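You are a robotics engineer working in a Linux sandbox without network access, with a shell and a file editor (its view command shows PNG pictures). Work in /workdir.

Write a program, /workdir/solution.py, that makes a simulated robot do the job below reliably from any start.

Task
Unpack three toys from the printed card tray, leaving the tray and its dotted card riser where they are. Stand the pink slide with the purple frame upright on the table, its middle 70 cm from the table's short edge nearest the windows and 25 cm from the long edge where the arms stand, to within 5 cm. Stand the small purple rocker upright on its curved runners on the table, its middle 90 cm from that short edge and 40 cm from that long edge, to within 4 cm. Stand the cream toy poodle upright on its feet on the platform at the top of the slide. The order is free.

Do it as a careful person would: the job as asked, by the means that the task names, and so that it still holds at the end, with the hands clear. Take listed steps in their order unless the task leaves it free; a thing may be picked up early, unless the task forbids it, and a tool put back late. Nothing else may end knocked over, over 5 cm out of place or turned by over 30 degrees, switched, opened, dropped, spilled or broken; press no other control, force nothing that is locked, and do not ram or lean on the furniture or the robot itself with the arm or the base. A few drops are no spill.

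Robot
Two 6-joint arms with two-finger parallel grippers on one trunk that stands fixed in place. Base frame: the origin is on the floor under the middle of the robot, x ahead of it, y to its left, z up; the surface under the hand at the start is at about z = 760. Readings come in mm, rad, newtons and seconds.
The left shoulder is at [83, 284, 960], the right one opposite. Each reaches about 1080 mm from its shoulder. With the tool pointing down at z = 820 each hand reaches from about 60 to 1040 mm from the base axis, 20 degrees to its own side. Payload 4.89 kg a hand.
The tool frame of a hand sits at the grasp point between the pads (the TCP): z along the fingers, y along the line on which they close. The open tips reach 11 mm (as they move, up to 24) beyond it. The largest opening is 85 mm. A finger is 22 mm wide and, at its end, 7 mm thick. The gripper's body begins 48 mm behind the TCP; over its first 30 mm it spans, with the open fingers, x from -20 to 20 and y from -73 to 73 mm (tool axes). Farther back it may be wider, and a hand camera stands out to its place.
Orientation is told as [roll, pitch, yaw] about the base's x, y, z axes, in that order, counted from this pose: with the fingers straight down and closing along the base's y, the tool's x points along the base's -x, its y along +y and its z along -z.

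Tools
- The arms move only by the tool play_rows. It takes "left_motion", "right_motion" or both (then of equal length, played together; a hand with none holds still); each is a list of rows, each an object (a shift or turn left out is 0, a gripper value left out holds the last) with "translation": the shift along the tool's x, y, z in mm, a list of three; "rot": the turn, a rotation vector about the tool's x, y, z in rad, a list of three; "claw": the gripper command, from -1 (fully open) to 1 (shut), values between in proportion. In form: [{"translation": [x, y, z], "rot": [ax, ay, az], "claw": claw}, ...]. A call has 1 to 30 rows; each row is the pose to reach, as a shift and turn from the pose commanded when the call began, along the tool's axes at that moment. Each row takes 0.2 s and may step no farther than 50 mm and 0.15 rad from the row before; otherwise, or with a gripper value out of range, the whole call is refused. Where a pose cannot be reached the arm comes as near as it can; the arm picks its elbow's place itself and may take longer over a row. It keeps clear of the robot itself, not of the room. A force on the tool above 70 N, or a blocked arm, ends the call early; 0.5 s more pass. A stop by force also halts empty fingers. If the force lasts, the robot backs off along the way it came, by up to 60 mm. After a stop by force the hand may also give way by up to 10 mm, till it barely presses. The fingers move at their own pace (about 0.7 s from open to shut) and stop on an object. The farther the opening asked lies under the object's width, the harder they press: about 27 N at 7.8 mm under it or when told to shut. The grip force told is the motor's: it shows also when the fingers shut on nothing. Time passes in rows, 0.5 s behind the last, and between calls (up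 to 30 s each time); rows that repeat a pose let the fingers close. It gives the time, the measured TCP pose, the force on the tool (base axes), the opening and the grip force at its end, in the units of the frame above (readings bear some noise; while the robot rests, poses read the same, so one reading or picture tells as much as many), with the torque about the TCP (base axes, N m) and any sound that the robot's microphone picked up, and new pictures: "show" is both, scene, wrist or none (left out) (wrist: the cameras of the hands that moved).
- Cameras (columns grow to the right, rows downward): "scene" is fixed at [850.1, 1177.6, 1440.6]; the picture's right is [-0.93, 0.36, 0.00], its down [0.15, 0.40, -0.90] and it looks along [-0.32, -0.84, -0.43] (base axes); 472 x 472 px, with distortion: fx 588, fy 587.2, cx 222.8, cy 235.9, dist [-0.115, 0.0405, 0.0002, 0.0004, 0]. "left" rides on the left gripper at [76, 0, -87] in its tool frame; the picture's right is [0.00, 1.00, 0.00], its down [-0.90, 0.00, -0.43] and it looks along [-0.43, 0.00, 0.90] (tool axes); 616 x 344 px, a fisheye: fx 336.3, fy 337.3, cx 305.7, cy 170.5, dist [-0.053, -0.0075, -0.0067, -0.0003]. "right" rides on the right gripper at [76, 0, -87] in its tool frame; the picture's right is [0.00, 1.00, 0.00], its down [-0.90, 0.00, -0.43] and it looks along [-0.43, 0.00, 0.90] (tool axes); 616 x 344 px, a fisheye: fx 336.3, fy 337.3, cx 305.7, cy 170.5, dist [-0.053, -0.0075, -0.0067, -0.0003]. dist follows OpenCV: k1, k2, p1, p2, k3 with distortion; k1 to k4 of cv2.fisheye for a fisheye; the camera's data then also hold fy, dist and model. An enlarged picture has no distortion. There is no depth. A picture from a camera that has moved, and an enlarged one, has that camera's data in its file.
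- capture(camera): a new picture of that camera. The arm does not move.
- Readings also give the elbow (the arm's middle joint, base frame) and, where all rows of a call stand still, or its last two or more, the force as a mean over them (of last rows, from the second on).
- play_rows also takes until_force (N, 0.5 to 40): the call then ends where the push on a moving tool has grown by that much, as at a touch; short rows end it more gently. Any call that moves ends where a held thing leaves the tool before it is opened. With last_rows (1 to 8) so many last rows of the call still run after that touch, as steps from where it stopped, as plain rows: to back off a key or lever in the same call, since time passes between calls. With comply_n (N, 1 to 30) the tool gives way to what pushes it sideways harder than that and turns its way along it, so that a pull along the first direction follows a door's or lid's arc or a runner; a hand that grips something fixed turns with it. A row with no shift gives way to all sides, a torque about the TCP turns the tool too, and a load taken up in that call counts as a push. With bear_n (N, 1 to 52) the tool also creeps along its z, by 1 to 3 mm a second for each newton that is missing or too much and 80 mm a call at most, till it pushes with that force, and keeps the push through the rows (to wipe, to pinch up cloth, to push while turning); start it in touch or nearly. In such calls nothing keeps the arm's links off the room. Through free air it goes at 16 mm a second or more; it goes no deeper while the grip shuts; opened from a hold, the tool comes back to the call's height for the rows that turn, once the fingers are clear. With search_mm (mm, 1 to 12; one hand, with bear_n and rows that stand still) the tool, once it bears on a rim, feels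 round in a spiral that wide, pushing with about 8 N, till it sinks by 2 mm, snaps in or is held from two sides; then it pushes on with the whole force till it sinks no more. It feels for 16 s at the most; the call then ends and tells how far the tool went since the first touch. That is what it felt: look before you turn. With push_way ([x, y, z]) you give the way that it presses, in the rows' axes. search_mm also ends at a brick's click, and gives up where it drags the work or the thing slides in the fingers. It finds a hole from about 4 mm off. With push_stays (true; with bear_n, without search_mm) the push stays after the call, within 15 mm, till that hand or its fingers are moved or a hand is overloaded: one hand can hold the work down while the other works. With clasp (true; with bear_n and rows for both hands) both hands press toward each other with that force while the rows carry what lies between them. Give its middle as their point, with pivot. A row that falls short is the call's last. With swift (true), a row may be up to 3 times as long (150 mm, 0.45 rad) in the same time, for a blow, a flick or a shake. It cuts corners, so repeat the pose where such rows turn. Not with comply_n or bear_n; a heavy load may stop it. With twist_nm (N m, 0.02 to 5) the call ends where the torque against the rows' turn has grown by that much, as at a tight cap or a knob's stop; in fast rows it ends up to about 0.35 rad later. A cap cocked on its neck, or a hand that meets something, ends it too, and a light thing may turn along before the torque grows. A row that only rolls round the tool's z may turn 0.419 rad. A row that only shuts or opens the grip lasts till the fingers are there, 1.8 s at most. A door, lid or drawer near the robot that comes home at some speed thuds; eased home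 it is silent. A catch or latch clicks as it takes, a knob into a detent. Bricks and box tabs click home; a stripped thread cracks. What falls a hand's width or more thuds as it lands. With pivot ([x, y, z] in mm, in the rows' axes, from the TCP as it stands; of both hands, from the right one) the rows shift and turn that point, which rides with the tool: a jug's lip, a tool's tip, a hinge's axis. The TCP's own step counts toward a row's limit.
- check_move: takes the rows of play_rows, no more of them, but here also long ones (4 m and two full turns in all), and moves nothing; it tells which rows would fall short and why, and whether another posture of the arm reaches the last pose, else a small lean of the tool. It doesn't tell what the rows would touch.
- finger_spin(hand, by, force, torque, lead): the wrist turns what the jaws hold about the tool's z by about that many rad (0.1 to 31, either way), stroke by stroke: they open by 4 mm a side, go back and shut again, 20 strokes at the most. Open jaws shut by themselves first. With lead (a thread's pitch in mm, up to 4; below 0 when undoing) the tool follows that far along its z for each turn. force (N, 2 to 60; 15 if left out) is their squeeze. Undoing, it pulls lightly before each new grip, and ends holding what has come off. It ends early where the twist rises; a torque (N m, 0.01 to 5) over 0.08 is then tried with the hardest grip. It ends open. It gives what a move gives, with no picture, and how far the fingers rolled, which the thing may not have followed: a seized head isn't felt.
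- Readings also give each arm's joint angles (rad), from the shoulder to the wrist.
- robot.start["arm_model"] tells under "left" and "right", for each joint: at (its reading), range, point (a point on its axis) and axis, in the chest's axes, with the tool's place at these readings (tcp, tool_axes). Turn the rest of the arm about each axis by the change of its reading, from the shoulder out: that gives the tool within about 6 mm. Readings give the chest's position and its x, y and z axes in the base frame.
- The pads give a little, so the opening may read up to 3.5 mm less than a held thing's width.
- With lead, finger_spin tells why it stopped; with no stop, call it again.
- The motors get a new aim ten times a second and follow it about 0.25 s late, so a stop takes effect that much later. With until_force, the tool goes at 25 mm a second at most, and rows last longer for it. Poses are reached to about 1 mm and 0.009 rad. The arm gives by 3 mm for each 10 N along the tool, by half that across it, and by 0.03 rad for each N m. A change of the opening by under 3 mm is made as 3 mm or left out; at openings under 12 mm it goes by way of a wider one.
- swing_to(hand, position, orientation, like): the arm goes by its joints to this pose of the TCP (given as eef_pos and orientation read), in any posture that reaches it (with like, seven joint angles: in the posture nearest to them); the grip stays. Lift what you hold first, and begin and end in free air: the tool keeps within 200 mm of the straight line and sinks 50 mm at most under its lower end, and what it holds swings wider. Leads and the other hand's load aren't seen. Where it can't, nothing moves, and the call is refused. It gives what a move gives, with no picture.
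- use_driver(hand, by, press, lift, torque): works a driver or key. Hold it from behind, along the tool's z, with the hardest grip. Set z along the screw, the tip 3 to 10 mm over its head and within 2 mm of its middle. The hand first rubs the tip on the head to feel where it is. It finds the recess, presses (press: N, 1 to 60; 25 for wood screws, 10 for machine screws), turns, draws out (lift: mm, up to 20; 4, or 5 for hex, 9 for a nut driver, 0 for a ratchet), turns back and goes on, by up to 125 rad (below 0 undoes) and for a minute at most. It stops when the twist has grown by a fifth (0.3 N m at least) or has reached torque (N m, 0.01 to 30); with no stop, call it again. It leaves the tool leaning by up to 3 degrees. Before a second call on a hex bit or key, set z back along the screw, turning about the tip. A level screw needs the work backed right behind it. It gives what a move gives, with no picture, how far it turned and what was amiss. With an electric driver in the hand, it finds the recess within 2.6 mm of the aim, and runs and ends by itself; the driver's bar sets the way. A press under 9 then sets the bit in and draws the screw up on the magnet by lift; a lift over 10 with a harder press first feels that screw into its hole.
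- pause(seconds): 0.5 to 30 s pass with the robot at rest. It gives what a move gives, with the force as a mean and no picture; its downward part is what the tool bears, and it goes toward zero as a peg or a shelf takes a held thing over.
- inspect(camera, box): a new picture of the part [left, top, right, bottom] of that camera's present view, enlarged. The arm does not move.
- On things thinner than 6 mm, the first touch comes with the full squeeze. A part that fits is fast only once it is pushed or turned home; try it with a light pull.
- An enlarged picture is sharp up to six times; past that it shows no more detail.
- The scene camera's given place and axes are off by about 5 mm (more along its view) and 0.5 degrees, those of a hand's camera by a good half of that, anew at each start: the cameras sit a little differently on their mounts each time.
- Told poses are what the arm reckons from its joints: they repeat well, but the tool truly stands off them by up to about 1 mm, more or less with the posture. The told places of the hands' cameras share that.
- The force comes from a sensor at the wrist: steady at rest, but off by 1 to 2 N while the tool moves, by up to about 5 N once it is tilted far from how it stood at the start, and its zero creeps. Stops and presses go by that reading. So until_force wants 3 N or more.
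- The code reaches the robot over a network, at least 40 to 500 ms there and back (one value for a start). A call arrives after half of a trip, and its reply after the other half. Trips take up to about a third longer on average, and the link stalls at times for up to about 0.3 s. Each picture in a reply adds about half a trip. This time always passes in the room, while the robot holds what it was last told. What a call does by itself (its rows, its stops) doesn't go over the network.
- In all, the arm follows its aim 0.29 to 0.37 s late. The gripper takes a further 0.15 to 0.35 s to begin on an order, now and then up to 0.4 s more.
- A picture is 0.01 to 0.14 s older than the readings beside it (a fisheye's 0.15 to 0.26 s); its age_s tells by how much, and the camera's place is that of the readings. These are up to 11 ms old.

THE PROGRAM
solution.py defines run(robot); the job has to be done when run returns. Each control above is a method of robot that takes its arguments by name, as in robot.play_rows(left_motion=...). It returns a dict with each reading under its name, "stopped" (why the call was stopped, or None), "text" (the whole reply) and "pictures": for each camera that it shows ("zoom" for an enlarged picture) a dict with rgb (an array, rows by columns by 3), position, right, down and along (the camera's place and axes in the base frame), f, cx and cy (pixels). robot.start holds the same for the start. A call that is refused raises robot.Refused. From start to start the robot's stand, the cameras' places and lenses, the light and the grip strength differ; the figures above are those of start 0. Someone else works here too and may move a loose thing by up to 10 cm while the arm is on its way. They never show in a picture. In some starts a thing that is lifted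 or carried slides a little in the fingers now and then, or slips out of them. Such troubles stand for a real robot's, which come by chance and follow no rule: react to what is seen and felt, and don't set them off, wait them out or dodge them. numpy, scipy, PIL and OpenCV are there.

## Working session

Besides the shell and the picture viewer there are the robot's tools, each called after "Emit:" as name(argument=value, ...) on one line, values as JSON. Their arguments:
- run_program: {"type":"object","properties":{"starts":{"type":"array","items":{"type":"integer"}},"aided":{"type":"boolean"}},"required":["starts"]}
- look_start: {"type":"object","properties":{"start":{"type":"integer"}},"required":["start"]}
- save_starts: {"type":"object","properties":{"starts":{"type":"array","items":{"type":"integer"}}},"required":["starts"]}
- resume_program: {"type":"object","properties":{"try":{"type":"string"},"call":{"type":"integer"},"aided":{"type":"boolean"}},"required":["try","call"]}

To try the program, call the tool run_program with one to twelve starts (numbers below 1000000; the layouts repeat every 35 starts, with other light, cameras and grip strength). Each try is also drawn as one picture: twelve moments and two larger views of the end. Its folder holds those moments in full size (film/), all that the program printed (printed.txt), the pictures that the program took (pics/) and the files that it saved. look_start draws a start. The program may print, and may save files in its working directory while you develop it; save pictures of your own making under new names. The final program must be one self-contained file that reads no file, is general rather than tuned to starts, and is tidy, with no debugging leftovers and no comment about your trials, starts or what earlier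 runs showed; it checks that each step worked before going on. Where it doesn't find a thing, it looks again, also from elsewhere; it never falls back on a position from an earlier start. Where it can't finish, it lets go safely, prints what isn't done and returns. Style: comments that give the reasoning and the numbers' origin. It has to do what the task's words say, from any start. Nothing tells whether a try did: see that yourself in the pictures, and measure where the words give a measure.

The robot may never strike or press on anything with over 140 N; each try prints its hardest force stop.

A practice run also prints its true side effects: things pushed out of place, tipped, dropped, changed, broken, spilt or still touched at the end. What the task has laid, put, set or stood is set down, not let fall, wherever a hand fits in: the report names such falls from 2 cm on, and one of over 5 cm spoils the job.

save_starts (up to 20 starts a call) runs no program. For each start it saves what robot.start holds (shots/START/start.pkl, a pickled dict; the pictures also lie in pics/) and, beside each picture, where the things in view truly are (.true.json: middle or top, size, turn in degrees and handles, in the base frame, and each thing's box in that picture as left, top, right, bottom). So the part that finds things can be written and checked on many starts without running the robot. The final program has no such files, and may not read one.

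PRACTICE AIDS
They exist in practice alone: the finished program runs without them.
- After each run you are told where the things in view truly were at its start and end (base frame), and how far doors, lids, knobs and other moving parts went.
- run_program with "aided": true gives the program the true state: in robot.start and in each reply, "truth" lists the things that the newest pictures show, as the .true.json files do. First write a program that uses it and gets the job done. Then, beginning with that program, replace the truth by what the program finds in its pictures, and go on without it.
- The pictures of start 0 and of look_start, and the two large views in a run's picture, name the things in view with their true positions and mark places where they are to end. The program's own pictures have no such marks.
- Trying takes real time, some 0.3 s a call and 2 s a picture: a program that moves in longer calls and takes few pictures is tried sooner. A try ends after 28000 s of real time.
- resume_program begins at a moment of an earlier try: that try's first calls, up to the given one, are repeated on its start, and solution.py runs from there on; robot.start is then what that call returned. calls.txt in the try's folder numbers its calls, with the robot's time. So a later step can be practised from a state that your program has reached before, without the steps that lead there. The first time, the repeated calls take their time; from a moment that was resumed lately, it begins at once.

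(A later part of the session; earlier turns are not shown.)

```bash
cd /workdir; cat src/p4.py src/p5.py
```

```text
def correct_mount(views, mount):
    """The camera sits some 3 mm and 0.3 degrees off its told place on the hand.  Move it so that
    rays to the same detail of the tray's print meet, and meet on the tray's floor."""
    sift, found = cv2.SIFT_create(1500, contrastThreshold=0.01), []
    for view in views:
        c = view.picture
        keys, marks = sift.detectAndCompute(cv2.cvtColor(c['rgb'], cv2.COLOR_RGB2GRAY), None)
        if len(keys) > 20:
            pixels = np.array([k.pt for k in keys]) - 0.25                     # SIFT's own offset
            found.append((view, unit(np.c_[(pixels - [c['cx'], c['cy']]) / c['f'], np.ones(len(keys))]), marks))
    pairs = []
    for (va, ra, ma), (vb, rb, mb) in itertools.combinations(found, 2):
        good = [a for a, b in cv2.BFMatcher().knnMatch(ma, mb, k=2) if a.distance < 0.75 * b.distance]
        pairs.append((va, ra[[m.queryIdx for m in good]], vb, rb[[m.trainIdx for m in good]]))

    def corrected(x):                                              # turns count as mm at 330 mm
        return mount[0] + x[:3], mount[1] @ turn(x[3:] / 330)

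    def meetings(x):
        gaps, heights = [[]], [[]]
        for va, ra, vb, rb in pairs:
            (ea, Ra), (eb, Rb) = compose(va.tool, corrected(x)), compose(vb.tool, corrected(x))
            a, b = ra @ Ra.T, rb @ Rb.T
            n = np.cross(a, b)
            gaps.append(unit(n) @ (eb - ea))
            heights.append(ea[2] + a[:, 2] * np.sum(np.cross(eb - ea, b) * n, axis=1) / np.sum(n * n, axis=1))
        return np.concatenate(gaps), np.concatenate(heights) - TABLE_Z - 2     # the card is 2 mm thick

    def residuals(x, scale):
        gaps, heights = meetings(x)
        r = np.r_[gaps[sound] / scale, heights[sound] / scale / 5]
        return np.r_[0.4 * np.sign(r) * np.sqrt(np.log1p(r * r)), x[:3] / 2, x[3:] / 1.5]

    x = np.zeros(6)
    gaps, heights = meetings(x)
    sound = (np.abs(gaps) < 10) & (heights > -20) & (heights < 110)
    if sound.sum() < 40:
        return mount
    for scale in (3, 1, 0.4):
        x = least_squares(residuals, x, args=(scale,)).x
    return corrected(x)


def table_edge(views, start, across, span, length, skews):
    """The strongest straight step in brightness that all views put at the same place at the
    table's height; lines on the floor shift from view to view.  Returns a point on it and its
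    normal, or None where no line stands out."""
    lines, offsets = [], np.arange(*span, 2.0)
    for skew in skews:
        normal = yawed(skew) @ across
        grid = (start + offsets[:, None, None] * normal
                + np.linspace(-length / 2, length / 2, 60)[:, None] * np.cross(UP, normal))
        steps = []
        for view in views:
            rgb, inside = view.colours(grid)
            shade = np.log(rgb.sum(axis=2) + 20)
            step = np.abs(shade[3:] - shade[:-3]) * (inside[3:] & inside[:-3])
            steps.append(np.percentile(step, [30, 50, 70], axis=1).mean(axis=0))
        score, at = np.exp(np.log(np.array(steps) + 0.003).mean(axis=0)), offsets[:-3] + 3
        k = score.argmax()
        lines.append((score[k], score[np.abs(at - at[k]) > 25].max(), start + at[k] * normal, normal))
    best, runner_up, point, normal = max(lines, key=lambda line: line[0])
    return (point, normal) if best > 1.6 * runner_up else None


# ---------------------------------------------------------------- the arm

class Stuck(Exception):
    """The job cannot go on."""


# The right arm as read off robot.start["arm_model"]: its foot, upper arm, forearm, the sideways
# offset of the wrist, the link between the wrist's joints, and from the wrist to the TCP.
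FOOT, UPPER, FORE, OFFSET, LINK, HAND = np.array([60., -420, 960]), 425, 392.2, 134, 100, 242
LOW = np.array([-2.96, -1.65, 0.25, -1.15, 0.35, -3.05]) + 0.06     # joint ranges, less the stretched
HIGH = np.array([2.96, 1.95, 2.86, 4.76, 2.79, 3.05]) - 0.06        # elbow and the folded wrist


def joints_for(pose):
    """The joint angles with the elbow up, or None if the pose is out of reach."""
    p, R = pose
    z = R[:, 2]
    wrist = p - HAND * z - FOOT
    if np.hypot(*wrist[:2]) < OFFSET + 100:
        return None
    q0 = np.arctan2(wrist[1], wrist[0]) - np.arcsin(OFFSET / np.hypot(*wrist[:2]))
    out, side = np.array([np.cos(q0), np.sin(q0), 0]), np.array([-np.sin(q0), np.cos(q0), 0])
    link = unit(np.cross(z, side))
    a, b = (wrist - LINK * link) @ out, wrist[2] - LINK * link[2]
    bend = (a * a + b * b - UPPER ** 2 - FORE ** 2) / (2 * UPPER * FORE)
    if abs(bend) > 1:
        return None
    q2 = np.arccos(bend)
    q1 = np.arctan2(a, b) - np.arctan2(FORE * np.sin(q2), UPPER + FORE * bend)
    q3 = q1 + q2 + np.pi - (np.arctan2(link @ out, link[2]) + np.pi / 2) % (2 * np.pi)
    n = np.cross(side, link)
    q = np.array([q0, q1, q2, q3, np.pi / 2 - np.arctan2(np.cross(n, z) @ link, n @ z),
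                  np.arctan2(np.cross(R[:, 0], link) @ z, -link @ R[:, 0])])
    return q if np.all((LOW < q) & (q < HIGH)) else None


def arm_at(q):
    """The tool's axes at these joint angles, and the middles of the arm's three lowest joints."""
    out, side = np.array([np.cos(q[0]), np.sin(q[0]), 0]), np.array([-np.sin(q[0]), np.cos(q[0]), 0])
    upper, fore, link = (np.sin(a) * out + np.cos(a) * UP for a in (q[1], q[1] + q[2], q[1] + q[2] - q[3] + np.pi / 2))
    z = turn(link * (np.pi / 2 - q[4])) @ np.cross(side, link)
    x = turn(z * q[5]) @ -link
    forearm_end = FOOT + UPPER * upper + FORE * fore
    return np.stack([x, np.cross(z, x), z], axis=1), forearm_end + np.array(
        [0 * side, OFFSET * side, OFFSET * side + LINK * link])


def steps(poses, stride):
    """Rows from the first pose through the others, none longer than stride or 0.11 rad."""
    rows = []
    for (pa, Ra), (pb, Rb) in zip(poses, poses[1:]):
        w = rotvec(Ra.T @ Rb)
        n = int(max(np.linalg.norm(pb - pa) / stride, np.linalg.norm(w) / 0.11)) + 1
        rows += [(pa + (pb - pa) * k / n, Ra @ turn(w * k / n)) for k in range(1, n + 1)]
    return rows


def upright_tool(position, yaw):
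    """Fingers down; with yaw 0 the camera is on the robot's side of the hand."""
    return np.array(position, float), yawed(yaw) @ np.diag([-1., 1, -1])


class Arm:
    def __init__(self, robot, hand):
        self.robot, self.hand, self.reading = robot, hand, robot.start
        picture = robot.start['pictures'][hand]
        self.lens = {key: value for key, value in picture.items() if key != 'rgb'}
        self.mount = compose(inverse(self.pose), (
            np.array(picture['position']), np.stack([picture[k] for k in ('right', 'down', 'along')], axis=1)))

    @property
    def pose(self):
        return tool_pose(self.reading, self.hand)

    @property
    def width(self):
        return self.reading[self.hand + '_width']

    def rows(self, poses, **extra):
        here = inverse(self.pose)
        return [{'translation': p.tolist(), 'rot': rotvec(R).tolist(), **extra}
                for p, R in (compose(here, pose) for pose in poses)]

    def follow(self, poses, stride=42, opening=None, **guard):
        """Go through the poses; False if the arm was stopped or fell short."""
        path = steps([self.pose, *poses], stride)
        claw = {} if opening is None else {'claw': 1 - 2 * opening / 85}
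        for k in range(0, len(path), 25):                          # 25 rows turn by less than half a turn
            part = path[k:k + 25]
            # The repeated last row lets the arm settle, so that reading and picture agree.
            self.reading = self.robot.play_rows(**{self.hand + '_motion': self.rows(part + part[-1:], **claw)}, **guard)
            if self.reading['stopped'] or np.linalg.norm(self.pose[0] - part[-1][0]) > 5:
                return False
        return True

    def grip(self, opening):
        self.reading = self.robot.play_rows(**{self.hand + '_motion': [{'claw': 1 - 2 * opening / 85}]})

    def may_go(self, poses):
        """Ask the robot, which also knows its own body and the other arm."""
        rows = self.rows(poses[::len(poses) // 25 + 1] + poses[-1:])
        try:
            return 'fall short' not in self.robot.check_move(**{self.hand + '_motion': rows})['text']
        except self.robot.Refused:
            return False

    def view(self, target=None, radius=None):
        """The whole fisheye picture, or an enlarged one of a ball round target."""
        if target is None:
            picture = self.robot.capture(camera=self.hand)['pictures'][self.hand]
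        else:
            whole = View(self.lens, self.pose, self.width, self.mount)
            half = np.clip(radius / np.linalg.norm(target - whole.eye) * self.lens['f'], 30, 170)
            middle = np.clip(whole.project(target[None])[0], half, np.array([615, 343]) - half)
            box = [int(c) for c in (*(middle - half), *(middle + half))]
            picture = self.robot.inspect(camera=self.hand, box=box)['pictures']['zoom']
        return View(picture, self.pose, self.width, self.mount)


# ---------------------------------------------------------------- keeping clear

class Relief:
    """The height of what stands on the table, in 2 mm cells, as it is and widened by margins."""
    CORNER, CELLS = np.array([0, -1250]), (650, 1050)

    def __init__(self, balls):
        height = np.full(self.CELLS, TABLE_Z, np.float32)
        for x, y, z, r in balls[np.argsort(balls[:, 2] + balls[:, 3])]:
            row, column = (np.array([x, y]) - self.CORNER) * 2                 # in quarter cells
            cv2.circle(height, (int(column), int(row)), int(2 * r), float(z + r), -1, shift=2)
        self.maps = {0: height}

    def height(self, points, margin=0):
        if margin not in self.maps:
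            self.maps[margin] = cv2.dilate(self.maps[0], disc(margin / 2))
        row, column = np.clip((points[:, :2] - self.CORNER) / 2 + 0.5, 0, np.array(self.CELLS) - 1).astype(int).T
        return self.maps[margin][row, column]

    def room(self, points, margin=0):
        """How far the points could all sink before one of them touches."""
        return (points[:, 2] - self.height(points, margin)).min()

    def room_for_balls(self, balls, margin=0):
        return self.room(balls[:, :3] - balls[:, 3:] * UP, margin)

    def room_for_arm(self, pose, widths, margin):
        """The same for the gripper at these openings and the wrist; -inf if out of reach."""
        q = joints_for(pose)
        if q is None:
            return -np.inf
        wrist = (arm_at(q)[1][:, None] + CORNERS * [45, 45, 70]).reshape(-1, 3)
        return min(self.room(wrist, 14), *(self.room(placed(pose, gripper_points(round(w))), margin) for w in widths))


def route(relief, start, goal, width, headroom, load=None, via=()):
    """Poses from start to goal that follow the relief with some headroom, straight up at the start
    and straight down at the end; None if there are none.  load: balls in the tool's frame.
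    The hand turns as it would on a straight way of the joints, which none of them overruns."""
    qa, qb = joints_for(start), joints_for(goal)
    if qb is None:
        return None
    corners = np.array([start[0], *via, goal[0]])
    way = np.r_[0, np.cumsum(np.linalg.norm(np.diff(corners[:, :2], axis=0), axis=1) + 1e-6)]
    swing = 3 if qa is None else np.abs(qb - qa).max()
    shares = np.linspace(0, 1, int(max(way[-1] / 12, swing / 0.06)) + 2)
    # With a way round, the hand turns only on the last leg, out in the open.
    late = way[-2] / way[-1] if len(via) else 0
    if late:
        shares = np.r_[np.linspace(0, late, int(way[-2] / 12) + 2)[:-1], late + (1 - late) * shares]
    poses, least = [], []
    for share in shares:
        t = max(share - late, 0) / (1 - late)
        R = start[1] @ turn(rotvec(start[1].T @ goal[1]) * t) if qa is None else arm_at(qa + (qb - qa) * t)[0]
        p = np.array([np.interp(share * way[-1], way, c) for c in corners.T])
        # Things stand close together where a way begins and ends, so the margin grows from there.
        ends = min(np.linalg.norm(p - q[:3]) + 100 * np.linalg.norm(rotvec(R.T @ S)) for q, S in (start, goal))
        margin = 2 if ends < 15 else 6 if ends < 35 else 14
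        room = relief.room(placed((p, R), gripper_points(round(width))), margin) - 10
        if load is not None:
            room = min(room, relief.room_for_balls(moved((p, R), load), margin + 2))
        poses.append((p, R))
        least.append(p[2] + max(headroom - room, 0))
    # Each sample also lifts its neighbours, so that the corners that the arm cuts stay clear.
    k = np.arange(len(poses))
    heights = (np.array(least) - 10 * np.maximum(np.abs(k[:, None] - k) - 1, 0)).max(axis=1)
    poses = [(np.r_[p[:2], z], R) for (p, R), z in zip(poses, heights)]
    if any(relief.room_for_arm(pose, [width], 2) < 0 for pose in poses[len(poses) // 2 * (qa is None):]):
        return None
    return thinned(poses) + [goal]


def thinned(poses):
    """Every pose would make a row of its own; drop those that lie on the way between their neighbours."""
    kept = [poses[0]]
    for pose, following in zip(poses[1:], poses[2:]):
        a, b = pose[0] - kept[-1][0], following[0] - kept[-1][0]
        if (np.linalg.norm(b) > 40 or np.linalg.norm(np.cross(a, unit(b))) > 2
                or np.linalg.norm(rotvec(kept[-1][1].T @ following[1])) > 0.11):
            kept.append(pose)
    return kept + [poses[-1]]
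```

```bash
cd /workdir; cat src/p6.py dev/lib.py dev/t_id.py dev/t_ih.py dev/poses.py
```

```text
# ---------------------------------------------------------------- what is where

WALLS, TRAY_FLOOR = tray_walls(), slab(220, 137, 2)
GOOD_FIT = 0.36                    # true fits cost 0.05 to 0.3, other things of the same colour far more


class Scene:
    """What has been seen: the table's corner, the tray, the riser, the toys and the clutter."""

    def __init__(self):
        self.white, self.corner, self.poses, self.clutter = np.ones(3), None, {}, NO_BALLS

    def on_table(self, from_short_edge, from_long_edge):
        return placed(self.corner, np.array([from_long_edge, from_short_edge, 0]))

    def covers(self, without=None):
        """Balls of all that stands up and may hide something."""
        parts = [thing.at(pose) for thing, pose in self.poses.items() if isinstance(thing, Toy) and thing is not without]
        return np.vstack(parts + [moved(self.poses[TRAY], WALLS) if TRAY in self.poses else NO_BALLS])

    def alike(self, thing):
        """Balls of the other toys that have this thing's colour."""
        return np.vstack([NO_BALLS] + [other.at(pose) for other, pose in self.poses.items()
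                                       if other is not thing and other.colour == thing.colour])

    def relief(self, without=None):
        parts = [self.covers(without), self.clutter]
        if TRAY in self.poses:
            parts.append(moved(self.poses[TRAY], TRAY_FLOOR))
        if RISER in self.poses:
            parts.append(RISER.at(self.poses[RISER]) - [0, 0, 4, 0])
        return Relief(np.vstack(parts))

    def in_tray(self, points, margin=0):
        local = placed(inverse(self.poses[TRAY]), points)
        return np.all(np.abs(local[..., :2] - [25, 0]) < np.array([255, 145]) + margin, axis=-1)

    def support(self, point):
        """The height of the flat thing under a point."""
        tops = [TABLE_Z]
        for thing, middle, half in ((TRAY, (10, 0, 2), (220, 137)), (RISER, (0, 0, 32), (67, 42)),
                                    (SLIDE, PLATFORM, (26, 25))):
            if thing in self.poses and self.poses[thing][1][2, 2] > 0.98:
                local = placed(inverse(self.poses[thing]), point) - middle
                if np.all(np.abs(local[:2]) < half) and local[2] > 0:
                    tops.append(point[2] - local[2])
        return max(tops)

    def silhouettes(self, thing, views, pose, slack=12):
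        """What the views tell of a thing that is expected in a pose."""
        middle, others = placed(pose, thing.middle), self.covers(thing) if isinstance(thing, Toy) else NO_BALLS
        return [Silhouette(Patch(view, middle, 1.1 * thing.radius + slack, self.white), thing,
                           others, self.alike(thing), thing.at(pose)) for view in views]

    def plan_view(self, view, height, cell=3):
        """A view redrawn on a level plane: the plane's points, their colours, and which it shows."""
        x, y = np.meshgrid(np.arange(100, 1050, cell), np.arange(-1000, 700, cell), indexing='ij')
        points = np.dstack([x, y, np.full(x.shape, height)])
        rgb, inside = view.colours(points)
        return points, cv2.GaussianBlur(rgb, (0, 0), 0.6), inside

    def blobs(self, thing, views, near):
        """Places with about as much of a thing's colour as it shows, the likeliest first."""
        colour, area = {SLIDE: ('purple', 8000), ROCKER: ('purple', 1400), POODLE: ('cream', 600),
                        TRAY: ('green', 60000), RISER: ('red', 7000)}[thing]                   # mm^2
        height, found = TABLE_Z + 30, []
        for view in views:
            points, rgb, inside = self.plan_view(view, height)
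            mask = colour_masks(rgb, self.white)[colour] & inside
            if thing is POODLE:
                mask = morph(morph(mask, cv2.MORPH_CLOSE, 1), cv2.MORPH_OPEN, 1)   # not the card's cut edges
            mask = mask.astype(np.uint8)
            rays = self.alike(thing)[:, :3] - view.eye
            for x, y, _ in (view.eye + rays * (height - view.eye[2]) / rays[:, 2:] - points[0, 0]) / 3:
                cv2.circle(mask, (int(y), int(x)), 3, 0, -1)
            count, labels = cv2.connectedComponents(morph(mask, cv2.MORPH_DILATE, 1).astype(np.uint8))
            for k in np.flatnonzero(np.bincount(labels[mask > 0], minlength=count) * 9 > area / 6):
                blob = points[(labels == k) & (mask > 0)]
                middle = blob.mean(axis=0)
                found.append((abs(np.log(len(blob) * 9 / area)) + np.linalg.norm(middle[:2] - near[:2]) / 150, middle))
        places = []
        for _, middle in sorted(found, key=lambda f: f[0]):
            if all(np.linalg.norm(middle - other) > thing.radius for other in places):
                places.append(middle)
        return places

    def find_flat(self, thing, views, near):
        """Find the tray or the riser, which can only slide and turn."""
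        for place in self.blobs(thing, views, near)[:2]:
            place = np.r_[place[:2], TABLE_Z + thing.blob[2]]
            seen = [Silhouette(Patch(view, place, 1.1 * thing.spread + 20, self.white), thing) for view in views]
            fits = [refine(seen, (place - yawed(a) @ thing.blob, yawed(a)), np.geomspace(thing.radius / 4, 5, 16), LEVEL, every=3)
                    for a in range(0, 360, 30)]
            pose = min(fits, key=lambda f: f[1])[0]
            seen = self.silhouettes(thing, views, pose)
            pose, cost = refine(seen, pose, [6] * 4 + [4] * 6, LEVEL)
            if cost < 0.5 and max(s.share_seen(pose) for s in seen) > 0.4:
                return pose
        return None

    def find_tray(self, views, near):
        tray = self.find_flat(TRAY, views, near)
        if tray is None:
            return False
        seat = placed(tray, RISER_SEAT)
        self.poses[TRAY], riser = tray, self.find_flat(RISER, views, seat)
        if riser is not None:
            if riser[1][:, 0] @ tray[1][:, 0] < 0:                 # it looks the same from both ends
                riser = riser[0], yawed(180) @ riser[1]
            self.poses[RISER] = riser
            # The riser's outline is the sharper one; while it sits in its corner it places the walls.
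            if np.linalg.norm(riser[0] - seat) < 7 and angle(riser[1][:, 0], tray[1][:, 0]) < 2:
                self.poses[TRAY] = shifted(riser, -riser[1] @ RISER_SEAT)
        return RISER in self.poses

    def map_clutter(self, views):
        """Columns over whatever else has a colour in every view, as high as all views allow."""
        known, standing, columns = self.relief().height, None, []
        for level in range(5, 260, 20):
            shown = bare = 0
            for view in views:
                points, rgb, inside = self.plan_view(view, TABLE_Z + level, 8)
                u, v = chroma(rgb, self.white)
                inside &= rgb.max(axis=2) > 0.4 * np.median(rgb[inside])       # the black fingers hide
                plain = ~morph(np.hypot(u, v) > 0.16, cv2.MORPH_DILATE, 1 if level > 5 else 0)
                shown, bare = shown + inside, bare | (inside & plain)
            if standing is None:
                local = placed(inverse(self.corner), points)
                standing = (morph((shown > 0) & (bare == 0), cv2.MORPH_OPEN, 1) & (local[..., 0] > 10) & (local[..., 1] > 10)
                            & ~self.in_tray(points, 45) & (known(points.reshape(-1, 3), 14) == TABLE_Z).reshape(shown.shape))
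            standing = standing & (bare == 0)
            columns.append(np.c_[points[standing] + 10 * UP, np.full(standing.sum(), 8)])
        self.clutter = np.vstack(columns)

    def identify(self, toy, views, place):
        """The toy's pose from views of a place, or None if what is there is not this toy."""
        others, alike = self.covers(toy), self.alike(toy)
        for _ in range(2):
            seen = [Silhouette(Patch(view, place, 1.1 * toy.spread + 15, self.white), toy, others, alike)
                    for view in views]
            seen = [s for s in seen if s.ray is not None]
            if len(seen) < 2:
                return None
            place = crossing(np.array([s.patch.eye for s in seen]), np.array([s.ray for s in seen]))
            if not -25 < place[2] - TABLE_Z < 170:
                return None
        pose = search(seen, place)[0]
        seen = self.silhouettes(toy, views, pose)
        pose, cost = self.settled(toy, seen, *refine(seen, pose, FINE))
        # Small toys look much alike from both ends; prefer the pose last known where it fits as well.
        if toy in self.poses:
            again = self.settled(toy, seen, *refine(seen, self.poses[toy], FINE))
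            if again[1] < cost + 0.03:
                pose, cost = again
        if cost < GOOD_FIT and np.mean([s.share_seen(pose) for s in seen]) > 0.4:
            return pose
        return None

    def settled(self, toy, seen, pose, cost):
        """A toy close to one of its rests on a flat thing is in that rest: put it there exactly."""
        middle = placed(pose, toy.middle)
        down = pose[1] @ max((d for d, _ in toy.rests), key=lambda d: -pose[1][2] @ d)
        R = align(down, -UP) @ pose[1]
        level = middle - R @ toy.middle, R
        balls = toy.at(level)
        gap = (balls[:, 2] - balls[:, 3]).min() - self.support(middle)
        if angle(down, -UP) < 16 and abs(gap) < 10:
            resting = refine(seen, shifted(level, -gap * UP), FINE, LEVEL)
            if resting[1] < cost + 0.08:
                return resting
        return pose, cost

    def confirm(self, toy, view):
        """The toy's pose from one close view, if it is still about where it was; else None."""
        seen = self.silhouettes(toy, [view], self.poses[toy], 20)
        pose, cost = refine(seen, self.poses[toy], [8, 8, 6, 6] + FINE, LEVEL)
        return pose if cost < GOOD_FIT + 0.1 and seen[0].share_seen(pose) > 0.2 else None

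    def in_hand(self, toy, view, held, site):
        """The toy's pose in the tool's frame.  Between two pads it can only slide along them and
        swing about the line on which they close."""
        pose, (x, axis, z) = compose(view.tool, held), view.tool[1].T
        pivot = placed(pose, site.point)
        seen = self.silhouettes(toy, [view], pose, 0.3 * toy.radius + 12)
        freedom = np.array([[*x, 0, 0, 0], [*z, 0, 0, 0], [0, 0, 0, *axis]]).T

        def judged(fit):
            """One view leaves the distance vague, so a change must earn itself, and so must hiding."""
            slid = np.linalg.norm(placed(fit, site.point) - pivot)
            swung = np.linalg.norm(rotvec(pose[1].T @ fit[1]))
            return refine(seen, fit, [])[1] + 0.3 * (1 - seen[0].share_seen(fit)) + slid / 200 + swung / 12

        fits = [pose]
        for degrees, out in itertools.product((0, -25, 25, -50, 50, -80, 80), (0, 10)):
            R = turn(axis * np.radians(degrees))
            start = pivot + out * z + R @ (pose[0] - pivot), R @ pose[1]
            fits.append(refine(seen, start, [toy.radius / 12] * 6 + FINE, freedom, pivot, len(toy.balls) // 400 + 1)[0])
        best = min(fits, key=judged)
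        return compose(inverse(view.tool), best) if judged(best) < judged(pose) - 0.05 else held
import sys,glob,os; sys.path.insert(0,'/workdir/dev')
from show import mont,FILES,load
for f in sorted(glob.glob('/workdir/src/p*.py')): exec(compile(open(f).read(),f,'exec'))
np.set_printoptions(precision=2,suppress=True,linewidth=170)
def told(p):
    return compose(inverse(p['tcp']),(p['position'],np.stack([p['right'],p['down'],p['along']],1)))
from lib import *
from poses import white,truepose,HT
from t_tray import cal,overlay
import time
_ref=refine; last={}
def refine(*a,**k):
    r=_ref(*a,**k); last['c']=r[1]; return r
import lib; lib.refine=refine
TOY={'slide':SLIDE,'rocker':ROCKER,'poodle':POODLE}
def rep(toy,pose,t):
    if pose is None: return 'NONE c%.2f'%last['c']
    R=pose[1]; return '%s t%.0f/%d y%+.0f c%.2f'%((placed(pose,UP*HT[toy.name]/2)-t['centre']).round().astype(int),angle(R[:,2],UP),t['tilt'],(np.degrees(np.arctan2(R[1,0],R[0,0]))-t['yaw']+90)%180-90,last['c'])
for f in FILES[1:]:
    off,D=load(f); m=cal(D); sc=Scene(); sc.white=white(D); V={n:View(p,p['tcp'],p['width'],m) for n,p in D.items()}; t0=time.time()
    sc.corner=(off+[250,-900,760],np.eye(3))
    tv=[V[f'tray{k}'] for k in range(4)]
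    print(f[18:25],sc.find_tray([V['survey3'],V['tray1']],np.array([400,200,0])),(sc.poses[TRAY][0]-off-[377,253,760]).round(),end=' ')
    for toy in TOY.values():
        pl=sc.blobs(toy,[V['survey3'],V['tray0']],sc.poses[TRAY][0])
        for k,p in enumerate(pl[:4]):
            pose=sc.identify(toy,tv,p)
            if pose is not None: sc.poses[toy]=pose; break
            print('rej%.2f'%last['c'],end=' ')
        print(pose is not None,end=' ')
    print('%.0fs'%(time.time()-t0))
    for n in D:
        toy=TOY.get(n.split('_')[0].rstrip('2')); 
        if toy is None: continue
        t=D[n]['truth'].get('toy '+toy.name)
        if not t: continue
        if n.endswith('_pre'):
            p=sc.confirm(toy,V[n]) if toy in sc.poses else None; print('  ',n[:-4],rep(toy,p,t).replace(' t90/90','').replace(' t90/89','').replace(' t0/0',''),end='')
            held=compose(inverse(shifted(V[n].tool,V[n].tool[1][:,2]*50)),sc.poses[toy]) if toy in sc.poses else None
            site=toy.sites[1 if n=='rocker2_pre' else 0]
        elif n[-4:] in('lift','over') and held is not None and D[n]['width']>5:
            h=sc.in_hand(toy,V[n],held,site); print(' |','=' if h is held else rep(toy,compose(V[n].tool,h),t)[:-10],end=''); held=h
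        elif n.endswith('0') and 'tray' not in n:
            sc.poses.pop(toy,None); p=sc.identify(toy,[V[n],V[n[:-1]+'1']],np.array(t['centre'])+[5,-5,5]); print(' |',rep(toy,p,t))
            if p is not None: sc.poses[toy]=p
    print()
from lib import *
from poses import white,truepose,HT
from t_tray import cal,overlay
TOY={'slide':SLIDE,'rocker':ROCKER,'poodle':POODLE}
ims=[]
for f,names in ((2,'rocker2_pre rocker2_lift rocker2_over poodle_lift poodle_over poodle2_lift'),(3,'rocker2_pre rocker2_lift rocker2_over poodle_lift poodle_over slide_pre'),(4,'slide_lift slide_over rocker2_lift poodle_lift rocker_lift rocker_over')):
    off,D=load(FILES[f]); m=cal(D); w=white(D)
    for n in names.split():
        p=D[n]; toy=TOY[n.split('_')[0].rstrip('2')]; v=View(p,p['tcp'],p['width'],m); T=truepose(n,p)[1]
        if T is None: T=(np.array(p['truth']['toy '+toy.name]['centre'])-UP*69,yawed(72))
        s=Silhouette(Patch(v,placed(T,toy.middle),1.3*toy.radius+15,w),toy,NO_BALLS,toy.at(T)); ims.append(overlay(s,T))
mont(ims,6,300)
from lib import *
from t_rect import cal
SH={'slide':slide_shape(),'rocker':rocker_shape(),'poodle':poodle_shape()}
HT={'slide':138,'rocker':45,'poodle':38}
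def near(y,ref): return ref+(y-ref+90)%180-90
def truepose(n,p):
    toy=n.split('_')[0].rstrip('2'); t=p['truth'].get('toy '+toy)
    if not t: return toy,None
    ref={'slide':72,'poodle':90,'rocker':72 if n in('rocker_tray0','rocker_tray1','rocker_pre','rocker_lift') else 10}[toy]
    R=yawed(near(t['yaw'],ref))
    if abs(t['tilt']-90)<3 and toy!='poodle': R=np.stack([R[:,0],-UP,R[:,1]],1)
    elif t['tilt']>5: return toy,None
    return toy,(np.array(t['centre'])-R[:,2]*HT[toy]/2,R)
def white(D):
    px=np.vstack([D[f'survey{k}']['rgb'][100:200,200:420].reshape(-1,3) for k in range(3)]).astype(float)
    w=np.median(px,0); return w/w[1]
if __name__=='__main__':
    print({k:{c:len(b) for c,b in s.items()} for k,s in SH.items()})
    ims=[]
    for f in FILES[1:]:
        off,D=load(f); m=cal(D); w=white(D); print(w)
        im=np.full((400,400,3),255,np.uint8)
        def plot(rgb,col,n=1500):
            rgb=rgb[np.random.permutation(len(rgb))[:n]]; l=np.log((rgb+4.)/w); u=(l[:,0]-l[:,1]); v=l[:,2]-l[:,1]
            x=np.clip((u+.5)*200,0,399).astype(int); y=np.clip((1.1-v)*200,0,399).astype(int); im[y,x]=col
        for g in np.arange(-.4,1.6,.2): cv2.line(im,(int((g+.5)*200),0),(int((g+.5)*200),399),(220,)*3)
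        for g in np.arange(-.8,1.2,.2): cv2.line(im,(0,int((1.1-g)*200)),(399,int((1.1-g)*200)),(220,)*3)
        cv2.line(im,(100,0),(100,399),(120,)*3); cv2.line(im,(0,220),(399,220),(120,)*3)
        for n,p in D.items():
            if n[:4] in('surv','tray') or 'wide' in n: continue
            toy,T=truepose(n,p)
            if T is None: continue
            v=View(p,p['tcp'],85,m); allm=np.zeros((616,616),np.uint8); M={}
            for c,b in SH[toy].items():
                P=placed(T,b[:,:3]); u=v.project(P); r=b[:,3]*p['f']/((P-v.eye)@v.axes[:,2]); k=np.zeros((616,616),np.uint8)
                for q,s in zip(u,r):
                    if s>0: cv2.circle(k,tuple(q.astype(int)),int(s),1,-1)
                M[c]=k; allm|=k
            if not any(s in n for s in('tray','table','side','plat')): continue
            for c,k in M.items():
                k=k&(sum(M.values())==1); k=cv2.erode(k,np.ones((7,7)))>0
                plot(p['rgb'][k],{'purple':(160,0,255) if toy=='slide' else (0,0,255),'pink':(255,0,0),'cream':(230,150,0)}[c],500)
            if toy!='poodle' or 'tray' in n: plot(p['rgb'][cv2.dilate(allm,np.ones((25,25)))==0],(0,0,0),700)
        ims.append(im)
    mont(ims,3,600)
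```

```bash
cd /workdir; cat dev/base.py dev/ex5.py dev/t_edge.py dev/t_tray.py dev/show.py dev/data.py
```

```text
import numpy as np, cv2, pickle, time
from scipy.spatial.transform import Rotation as Rot
R0=np.diag([-1.,1.,-1.])
def unit(v):
    v=np.asarray(v,float); return v/np.linalg.norm(v)
def rpy2R(o): return Rot.from_euler('xyz',o).as_matrix()@R0
def R2rpy(R): return Rot.from_matrix(R@R0).as_euler('xyz')
def rv(v): return Rot.from_rotvec(v).as_matrix()
def logR(R): return Rot.from_matrix(R).as_rotvec()
CAM_P=np.array([76.,0,-87]); CAM_R=np.array([[0,1,0],[-.902,0,-.4316],[-.4316,0,.902]]).T
def look_pose(eye,target,down):
    a=unit(np.array(target,float)-eye); d=np.array(down,float); d=unit(d-a*(d@a)); r=np.cross(d,a)
    R=np.stack([r,d,a],1)@CAM_R.T
    R=Rot.from_matrix(R).as_matrix()
    return np.array(eye,float)-R@CAM_P,R
class Bot:
    def __init__(s,robot):
        s.r=robot; s.last=robot.start; s.n=0
    def pose(s,h): return np.array(s.last[h+'_eef_pos'],float),rpy2R(s.last[h+'_orientation'])
    def go(s,h,p,R,claw=None,step=45,turn=.14,hold=1,**kw):
        while True:
            p0,Ra=s.pose(h)
            t=Ra.T@(np.array(p,float)-p0); w=logR(Ra.T@R)
            n=max(1,int(np.ceil(max(np.linalg.norm(t)/step,np.linalg.norm(w)/turn))))
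            rows=[{'translation':list(t*k/n),'rot':list(w*k/n)} for k in range(1,n+1)]
            rows+= [dict(rows[-1]) for _ in range(hold)]
            if claw is not None:
                for r in rows: r['claw']=claw
            s.last=s.r.play_rows(**{h+'_motion':rows[:30]},**kw)
            if s.last['stopped']: print('stopped',s.last['stopped'])
            if len(rows)<=30 or s.last['stopped']: return s.last
    def zoom(s,h,box):
        return s.r.inspect(camera=h,box=[int(b) for b in box])['pictures']['zoom']
def project(pic,P):
    P=np.atleast_2d(P)-pic['position']
    x,y,z=P@pic['right'],P@pic['down'],P@pic['along']
    f=pic['f'];fy=pic.get('fy',f)
    if pic.get('model')=='fisheye':
        r=np.hypot(x,y);th=np.arctan2(r,z);k=pic['dist'];t2=th*th
        d=th*(1+t2*(k[0]+t2*(k[1]+t2*(k[2]+t2*k[3]))))/np.maximum(r,1e-9)
        return np.stack([f*x*d+pic['cx'],fy*y*d+pic['cy']],1)
    x=x/z;y=y/z
    if pic.get('model')=='radial':
        k=pic['dist'];r2=x*x+y*y;d=1+r2*(k[0]+r2*(k[1]+r2*k[4]))
        x,y=x*d+2*k[2]*x*y+k[3]*(r2+2*x*x),y*d+k[2]*(r2+2*y*y)+2*k[3]*x*y
    return np.stack([f*x+pic['cx'],fy*y+pic['cy']],1)
MIR=np.diag([1.,-1,1])
BASE=np.array([60.,-420,960]); L1,L2,OFF,L3,L4=425.,392.2,134.,100.,242.
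QLO=np.array([-2.967,-1.658,.035,-1.152,-2.967,-3.054]); QHI=np.array([2.967,1.955,2.862,4.765,2.967,3.054])
def fk(h,q):
    er=np.array([np.cos(q[0]),np.sin(q[0]),0]); et=np.array([-er[1],er[0],0]); up=np.array([0,0,1.])
    d=lambda a: np.sin(a)*er+np.cos(a)*up
    l=d(q[1]+q[2]-q[3]+np.pi/2)
    W=BASE+L1*d(q[1])+L2*d(q[1]+q[2])+OFF*et+L3*l
    n=np.cross(et,l)
    z=rv(-l*(q[4]-np.pi/2))@n
    x=rv(z*q[5])@(-l)
    R=np.stack([x,np.cross(z,x),z],1); p=W+L4*z
    return (MIR@p,MIR@R@MIR) if h=='left' else (p,R)
def ik(h,p,R):
    if h=='left': p,R=MIR@p,MIR@R@MIR
    z=R[:,2]; W=p-L4*z-BASE; r=np.hypot(W[0],W[1])
    if r<OFF: return None
    q0=np.arctan2(W[1],W[0])-np.arcsin(OFF/r)
    er=np.array([np.cos(q0),np.sin(q0),0]); et=np.array([-er[1],er[0],0])
    l=unit(np.cross(z,et)); V=W-L3*l; a,b=V@er,V[2]
    c=(a*a+b*b-L1*L1-L2*L2)/(2*L1*L2)
    if abs(c)>1: return None
    q2=np.arccos(c); q1=np.arctan2(a,b)-np.arctan2(L2*np.sin(q2),L1+L2*c)
    al=(np.arctan2(l@er,l[2])+np.pi/2)%(2*np.pi)-np.pi/2
    q3=q1+q2+np.pi/2-al
    n=np.cross(et,l); q4=np.pi/2+np.arctan2(np.cross(n,z)@-l,n@z)
    q5=np.arctan2(np.cross(-l,R[:,0])@z,-l@R[:,0])
    return np.array([q0,q1,q2,q3,q4,q5])
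def joints(r,h): return np.delete(np.array(r[h+'_joint angles']),2)
def play(b,h,poses,claw=None,hold=1,**kw):
    poses=list(poses)+[poses[-1]]*hold
    for i in range(0,len(poses),30):
        p0,Ra=b.pose(h)
        rows=[{'translation':list(Ra.T@(p-p0)),'rot':list(logR(Ra.T@R))} for p,R in poses[i:i+30]]
        if claw is not None:
            for r in rows: r['claw']=claw
        b.last=b.r.play_rows(**{h+'_motion':rows},**kw)
        for l in b.last['text'].split('\n'):
            if 'reach' in l: print('!!',l[:160])
        if b.last['stopped']:
            if 'as much as' not in b.last['stopped']: print(b.last['clock'],b.last['stopped'][:75])
            break
    return b.last
def jmove(b,h,p,R,**kw):
    pa,Ra=b.pose(h); qa=ik(h,pa,Ra); qb=ik(h,np.array(p,float),R)
    for n in range(1,200):
        P=[fk(h,qa+(qb-qa)*k/n) for k in range(n+1)]
        if all(np.linalg.norm(u[0]-v[0])<44 and np.linalg.norm(logR(u[1].T@v[1]))<.125 for u,v in zip(P,P[1:])): break
    P=P[1:]
    for i in range(0,n,20): 
        play(b,h,P[i:i+20],**kw)
    return b.last
def grip(b,h,w,n=1):
    b.last=b.r.play_rows(**{h+'_motion':[{'claw':float(np.clip(1-2*w/85,-1,1))}]*n}); return b.last
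def zoom_at(b,h,t,rad):
    p,R=b.pose(h); pic=dict(b.r.start['pictures'][h]); C=R@CAM_R
    pic.update(position=p+R@CAM_P,right=C[:,0],down=C[:,1],along=C[:,2])
    u=project(pic,np.array(t,float))[0]; w=min(171,rad/np.linalg.norm(np.array(t)-pic['position'])*pic['f'])
    u=np.clip(u,[w,w],[615-w,343-w])
    r=b.r.inspect(camera=h,box=[int(x) for x in (u[0]-w,u[1]-w,u[0]+w,u[1]+w)])
    z=r['pictures']['zoom']; z['truth']=r.get('truth'); z['tcp']=(p,R); z['width']=b.last[h+'_width']; return z
def frame(yaw):
    X=np.array([np.cos(np.radians(yaw)),np.sin(np.radians(yaw)),0]); return X,np.array([-X[1],X[0],0])
def toolR(z,x): z=unit(z); x=unit(x-z*(z@x)); return np.stack([x,np.cross(z,x),z],1)
def line(b,h,p,R=None,step=20,**kw):
    pa,Ra=b.pose(h); R=Ra if R is None else R; w=logR(Ra.T@R)
    n=max(1,int(np.ceil(max(np.linalg.norm(p-pa)/step,np.linalg.norm(w)/.1))))
    return play(b,h,[(pa+(p-pa)*k/n,Ra@rv(w*k/n)) for k in range(1,n+1)],**kw)
def st(b,h,tag):
    r=b.last; print(tag,r['clock'],r[h+'_eef_pos'],r[h+'_orientation'],'F',r[h+'_wrist_force'],r[h+'_torque'],'w',r[h+'_width'],r[h+'_grip_force'],r['stopped'])
up=np.array([0,0,1.])
def move(b,h,p,R,step=40,**kw):
    pa,Ra=b.pose(h); qa=ik(h,pa,Ra); qb=ik(h,np.array(p,float),R)
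    if qb is None: print('no ik',p); return
    for n in range(1,200):
        P=[(pa+(p-pa)*k/n,fk(h,qa+(qb-qa)*k/n)[1]) for k in range(n+1)]
        if all(np.linalg.norm(u[0]-v[0])<step and np.linalg.norm(logR(u[1].T@v[1]))<.12 for u,v in zip(P,P[1:])): break
    return play(b,h,P[1:],**kw)
up=np.array([0,0,1.])
def move(b,h,p,R,step=40,**kw):
    pa,Ra=b.pose(h); qa=ik(h,pa,Ra); qb=ik(h,np.array(p,float),R)
    if qb is None: print('no ik',p); return
    for n in range(1,200):
        P=[(pa+(p-pa)*k/n,fk(h,qa+(qb-qa)*k/n)[1]) for k in range(n+1)]
        if all(np.linalg.norm(u[0]-v[0])<step and np.linalg.norm(logR(u[1].T@v[1]))<.12 for u,v in zip(P,P[1:])): break
    return play(b,h,P[1:],**kw)
def run(robot):
    b=Bot(robot); h='right'; T={}; out=[]; log=[]
    def keep(name,z):
        for t in z['truth']: T[t['name']]=t
        z['truth']={t['name']:t for t in z['truth'] if t['name'].startswith(('toy','slide','dotted','printed'))}
        z['rgb']=cv2.imencode('.png',z['rgb'])[1]; out.append((name,z))
    def wide(name):
        r=robot.capture(camera=h); z=r['pictures'][h]; z['truth']=r['truth']; z['tcp']=b.pose(h); z['width']=b.last[h+'_width']; keep(name,z)
    def shot(name,c,rad): keep(name,zoom_at(b,h,c,rad))
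    def view(c,az,tilt,dist,yaw=0):
        a,t=np.radians([az,tilt]); d=np.array([np.cos(a)*np.sin(t),np.sin(a)*np.sin(t),np.cos(t)]); dn=[np.cos(np.radians(yaw)),np.sin(np.radians(yaw)),0]
        p,R=look_pose(c+d*dist,c,dn); p,R=look_pose(c+d*dist,c+(R@CAM_R)[:,1]*dist*.13,dn); move(b,h,p,R)
    def near(y,ref): return ref+(y-ref+90)%180-90
    move(b,'left',np.array([250,800,1150.]),rpy2R([0,0,1.2]))
    for k,(eye,tg) in enumerate([((400,-480,1280),(400,-480,760)),((620,-620,1230),(520,-680,760)),((520,-150,1250),(720,-150,760)),((420,50,1250),(560,200,760))]):
        p,R=look_pose(np.array(eye,float),tg,[1,0,0]); move(b,h,p,R); wide(f'survey{k}')
    off=np.array(T['marble table centre']['top'])-[680,110,760]
    c=off+[330,160,790]
    for k,(az,tilt,yaw) in enumerate([(0,0,0),(-30,22,40),(-90,28,-30),(180,15,70)]):
        view(c,az,tilt,370,yaw); shot(f'tray{k}',c,190)
    RAD={'toy slide':135,'toy rocker':70,'toy poodle':55}
    def look(name,tag):
        c=np.array(T[name]['centre']); 
        for k,(az,tilt) in enumerate([(-70,27),(20,25)] if c[0]<520 and c[1]>0 else [(-85,27),(170,22)]):
            view(c,az,tilt,330); shot(f'{name[4:]}_{tag}{k}',c,RAD[name])
    def lying(name,H,ref=72):
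        t=T[name]; X,Z=frame(near(t['yaw'],ref)); return np.array(t['centre'])-H/2*Z,np.stack([X,-up,Z],1)
    def standing(name,H,ref):
        t=T[name]; X,Z=frame(near(t['yaw'],ref)); return np.array(t['centre'])-H/2*up,np.stack([X,Z,up],1)
    def transfer(name,get,pg,Rg,w,goal,H,tag='',drop=False):
        nm=name[4:]+tag
        def state(tag):
            t=T[name]; p,R=b.pose(h); log.append(f"{nm} {tag} t={b.last['clock']} {t['centre']} {t['yaw']} {t['tilt']} inhand {np.round(R.T@(np.array(t['centre'])-p)-Rg.T@(np.array([0,0,H/2])-pg))} w {b.last[h+'_width']}")
        for k in range(3):
            O,Ro=get(); P,R=O+Ro@pg,Ro@Rg
            move(b,h,P-R[:,2]*50+up*80,R,claw=1-2*w/85)
            line(b,h,P-R[:,2]*50); shot(nm+'_pre',T[name]['centre'],RAD[name]); state('pre')
            if np.linalg.norm(get()[0]-O)<3: break
            log.append('MOVED')
        line(b,h,P,step=10,until_force=6); grip(b,h,0); robot_w=b.last[h+'_width']
        ch=Rg.T@(np.array([0,0,H/2])-pg)
        def inhand(tag): p,R=b.pose(h); shot(nm+'_'+tag,p+R@ch,RAD[name]); state(tag); return b.last[h+'_width']>1 and not b.last['stopped']
        On,Rn=goal(); P2,R2=On+Rn@pg,Rn@Rg; z=max(P[2]+90,P2[2]+70)
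        line(b,h,np.array([P[0],P[1],z]))
        if inhand('lift'):
            move(b,h,np.array([P2[0],P2[1],z]),R2)
            if not b.last['stopped']: line(b,h,P2+up*25)
            if inhand('over'):
                if not drop: line(b,h,P2-up*6,step=4,until_force=4)
                grip(b,h,w); line(b,h,P2-R2[:,2]*50+up*(25 if drop else 0))
        p,R=b.pose(h); line(b,h,np.array([p[0],p[1],980]),step=40,claw=-1); wide(nm+'_wide'); state('end')
    look('toy slide','tray')
    th=np.radians(30); Rg=toolR(np.array([0,np.cos(th),-np.sin(th)]),up)
    X,Z=frame(72); Rn=np.stack([X,Z,up],1)
    transfer('toy slide',lambda:lying('toy slide',138),np.array([64,-27.5,58.])+2*Rg[:,2],Rg,82,lambda:(off+[500,-200,760],Rn),138)
    look('toy slide','table'); look('toy rocker','tray')
    X,Z=frame(10); Rl=np.stack([X,-up,Z],1)
    Rg=toolR(np.array([0,1.,0]),np.array([1.,0,0]))
    transfer('toy rocker',lambda:lying('toy rocker',45),np.array([0,13-24,13.]),Rg,40,lambda:(off+[600,-30,777.5],Rl),45)
    look('toy rocker','side')
    if abs(T['toy rocker']['tilt']-90)<4 and abs(T['toy rocker']['yaw']-10)<8:
        th=np.radians(40); Rg=toolR(np.array([0,np.cos(th),-np.sin(th)]),up)
        X,Z=frame(10); Rn=np.stack([X,Z,up],1)
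        transfer('toy rocker',lambda:lying('toy rocker',45,10),np.array([0,2,33.])-21*Rg[:,2],Rg,60,lambda:(off+[650,0,760],Rn),45,'2')
    look('toy rocker','table'); look('toy poodle','tray')
    def plat():
        t=T['slide platform']; X,Z=frame(near(t['yaw'],72)); return np.array(t['top']),np.stack([X,Z,up],1)
    Rg=toolR(-up,np.array([0,1.,0])); pg=np.array([0,0,38.])
    def floor():
        X,Z=frame(80); a=rv(X*.6); return off+[500,-20,765],a@np.stack([X,Z,up],1)
    ok=T['toy slide']['tilt']<5
    transfer('toy poodle',lambda:standing('toy poodle',38,100),pg,Rg,62,plat if ok else floor,38,drop=not ok)
    look('toy poodle','plat')
    if ok and T['toy poodle']['tilt']<5 and T['toy poodle']['centre'][2]>850:
        transfer('toy poodle',lambda:standing('toy poodle',38,80),pg,Rg,62,floor,38,'2',True); look('toy poodle','floor')
    pickle.dump((off,out),open('views.pkl','wb')); open('log.txt','w').write('\n'.join(log)+'\n')
from t_rect import *
from poses import white
off,D=load(FILES[2]); m=cal(D); t=D['tray0']['truth']['printed card tray']; R=yawed(72); O=np.array([*t['centre'][:2],762])
for a,b in (((-235,-125),(-256,-103)),((-220,-148),(-224,-144))):
    E=np.array([fix(D[n],m)['position'] for n in('survey3','tray1')]); P=np.array([O+R@[*a,0],O+R@[*b,0]])
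    print(R.T@(crossing(E,unit(P-E))-O), [(R.T@(e-O)).round() for e in E])
import json
J=json.load(open(glob.glob('/workdir/shots/0/pics/*scene*true*')[0])); J=J if isinstance(J,list) else [v for v in J.values() if isinstance(v,list)][0]
for t in J:
    if isinstance(t,dict) and ('tray' in t['name'] or 'riser' in t['name']): print(t['name'],(R.T@(np.array(t.get('centre',t.get('top')))-[377,253,762])).round(),t.get('size'),t.get('yaw'),t.get('tilt'))
def table_edge(views,start,across,span,length):
    best=[]
    for skew in np.arange(-8,8.1,1):
        n=yawed(skew)@across; along=np.cross(UP,n); s=np.arange(*span,2.)
        P=start+s[:,None,None]*n+np.linspace(-length/2,length/2,60)[None,:,None]*along
        prof=[]
        for v in views:
            rgb,ok=v.colours(P); g=np.log(rgb.sum(2)+20); d=np.abs(g[4:]-g[:-4]); ok=ok[4:]&ok[:-4]
            prof.append(np.median(d*ok,axis=1))
        prof=cv2.GaussianBlur(np.array(prof),(5,1),1)
        sc=np.exp(np.log(prof+.003).mean(0)); k=sc.argmax(); far=np.abs(s[2:-2]-s[k+2])>25
        best.append((sc[k],sc[far].max(),skew,s[k+2],prof[:,k]))
    return max(best,key=lambda b:b[0])
for f in FILES:
    off,D=load(f); m=cal(D); V=[View(D[n],D[n]['tcp'],85,m) for n in('survey0','survey1')]
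    a=table_edge(V,np.array([0,-550,760.]),X,(100,500),400); b=table_edge(V,np.array([a[3]+130,0,760.]),Y,(-1150,-700),180)
    print(off,'%.3f %.3f %d %d'%a[:4],a[4],'| %.3f %.3f %d %d'%b[:4],b[4])
from lib import *
from poses import white
import time
def cal(D):
    m=told(D['tray0']); return correct_mount([View(D[n],D[n]['tcp'],85,m) for n in ['tray0','tray1','tray2','tray3']],m)
def overlay(s,pose):
    p=s.patch; im=np.clip(p.rgb,0,255).astype(np.uint8)
    for m,c in ((s.seen,(0,255,0)),(p.hidden,(0,0,255)),(p.draw(s.thing.at(pose)),(255,255,0))):
        cs,_=cv2.findContours(m.astype(np.uint8),cv2.RETR_LIST,cv2.CHAIN_APPROX_NONE); cv2.drawContours(im,cs,-1,c,1)
    return im
LEVEL=np.eye(6)[:,[0,1,5]]
def flat(th,views,c,w):
    S=[Silhouette(Patch(v,c,th.radius*1.3,w),th) for v in views]; mean=th.balls[:,:3].mean(0)*[1,1,0]
    c=np.array([c[0],c[1],760.])
    fits=[refine(S,(c-yawed(a)@mean,yawed(a)),np.geomspace(th.radius/4,6,14),LEVEL,every=3) for a in range(0,360,30)]
    fits.sort(key=lambda f:f[1]); return S,refine(S,fits[0][0],[6]*4+[4]*6,LEVEL),[round(f[1],2) for f in fits[:5]]
if __name__=='__main__':
  for t in (SLIDE,ROCKER,POODLE): t0=time.time(); print(t.name,len(t.grasps),[sum(g.site is s for g in t.grasps) for s in t.sites],round(time.time()-t0,1))
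  ims=[]
  for f in FILES:
    off,D=load(f); m=cal(D); w=white(D); o=f[18:25]
    for th,nm,c in ((TRAY,'printed card tray',[430,230,762]),(RISER,'dotted card riser',[265,145,792])):
        S,(T,cost),al=flat(th,[View(D[n],D[n]['tcp'],85,m) for n in ('survey3','tray1')],off+c,w)
        t=D['tray0']['truth'][nm]; o+=f" {th.name} {(T[0]-t['centre'])[:2]} {np.degrees(np.arctan2(T[1][1,0],T[1][0,0])):.1f} c{cost:.2f} {np.array(al[:4])}"
        ims+=[overlay(s,T) for s in S]
    print(o)
  mont(ims[4:12],4,400)
import sys; sys.path.insert(0,'/workdir/dev')
from data import *; import numpy as np
def mont(ims,cols,size=None,out='/tmp/m.png'):
    if size: ims=[cv2.resize(i,None,fx=size/i.shape[1],fy=size/i.shape[1],interpolation=cv2.INTER_AREA) for i in ims]
    h=max(i.shape[0] for i in ims);w=max(i.shape[1] for i in ims)
    M=np.zeros(((len(ims)+cols-1)//cols*h,cols*w,3),np.uint8)
    for k,i in enumerate(ims): M[k//cols*h:k//cols*h+i.shape[0],k%cols*w:k%cols*w+i.shape[1]]=i
    cv2.imwrite(out,M[...,::-1])
FILES=sorted(glob.glob('/workdir/runs/00[89]*/views.pkl'))
if __name__=='__main__':
    ims=[]
    for k in sys.argv[1].split(','):
        off,D=load(FILES[int(k)])
        ims+=[D[n]['rgb'] if n in D else np.zeros((616,616,3),np.uint8) for n in sys.argv[4:]]
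    mont(ims,int(sys.argv[2]),int(sys.argv[3]))
import pickle,cv2,glob
def load(f):
    off,v=pickle.load(open(f,'rb')); D={}
    for n,p in v:
        p['rgb']=cv2.imdecode(p['rgb'],1); D[n]=p
    return off,D
```

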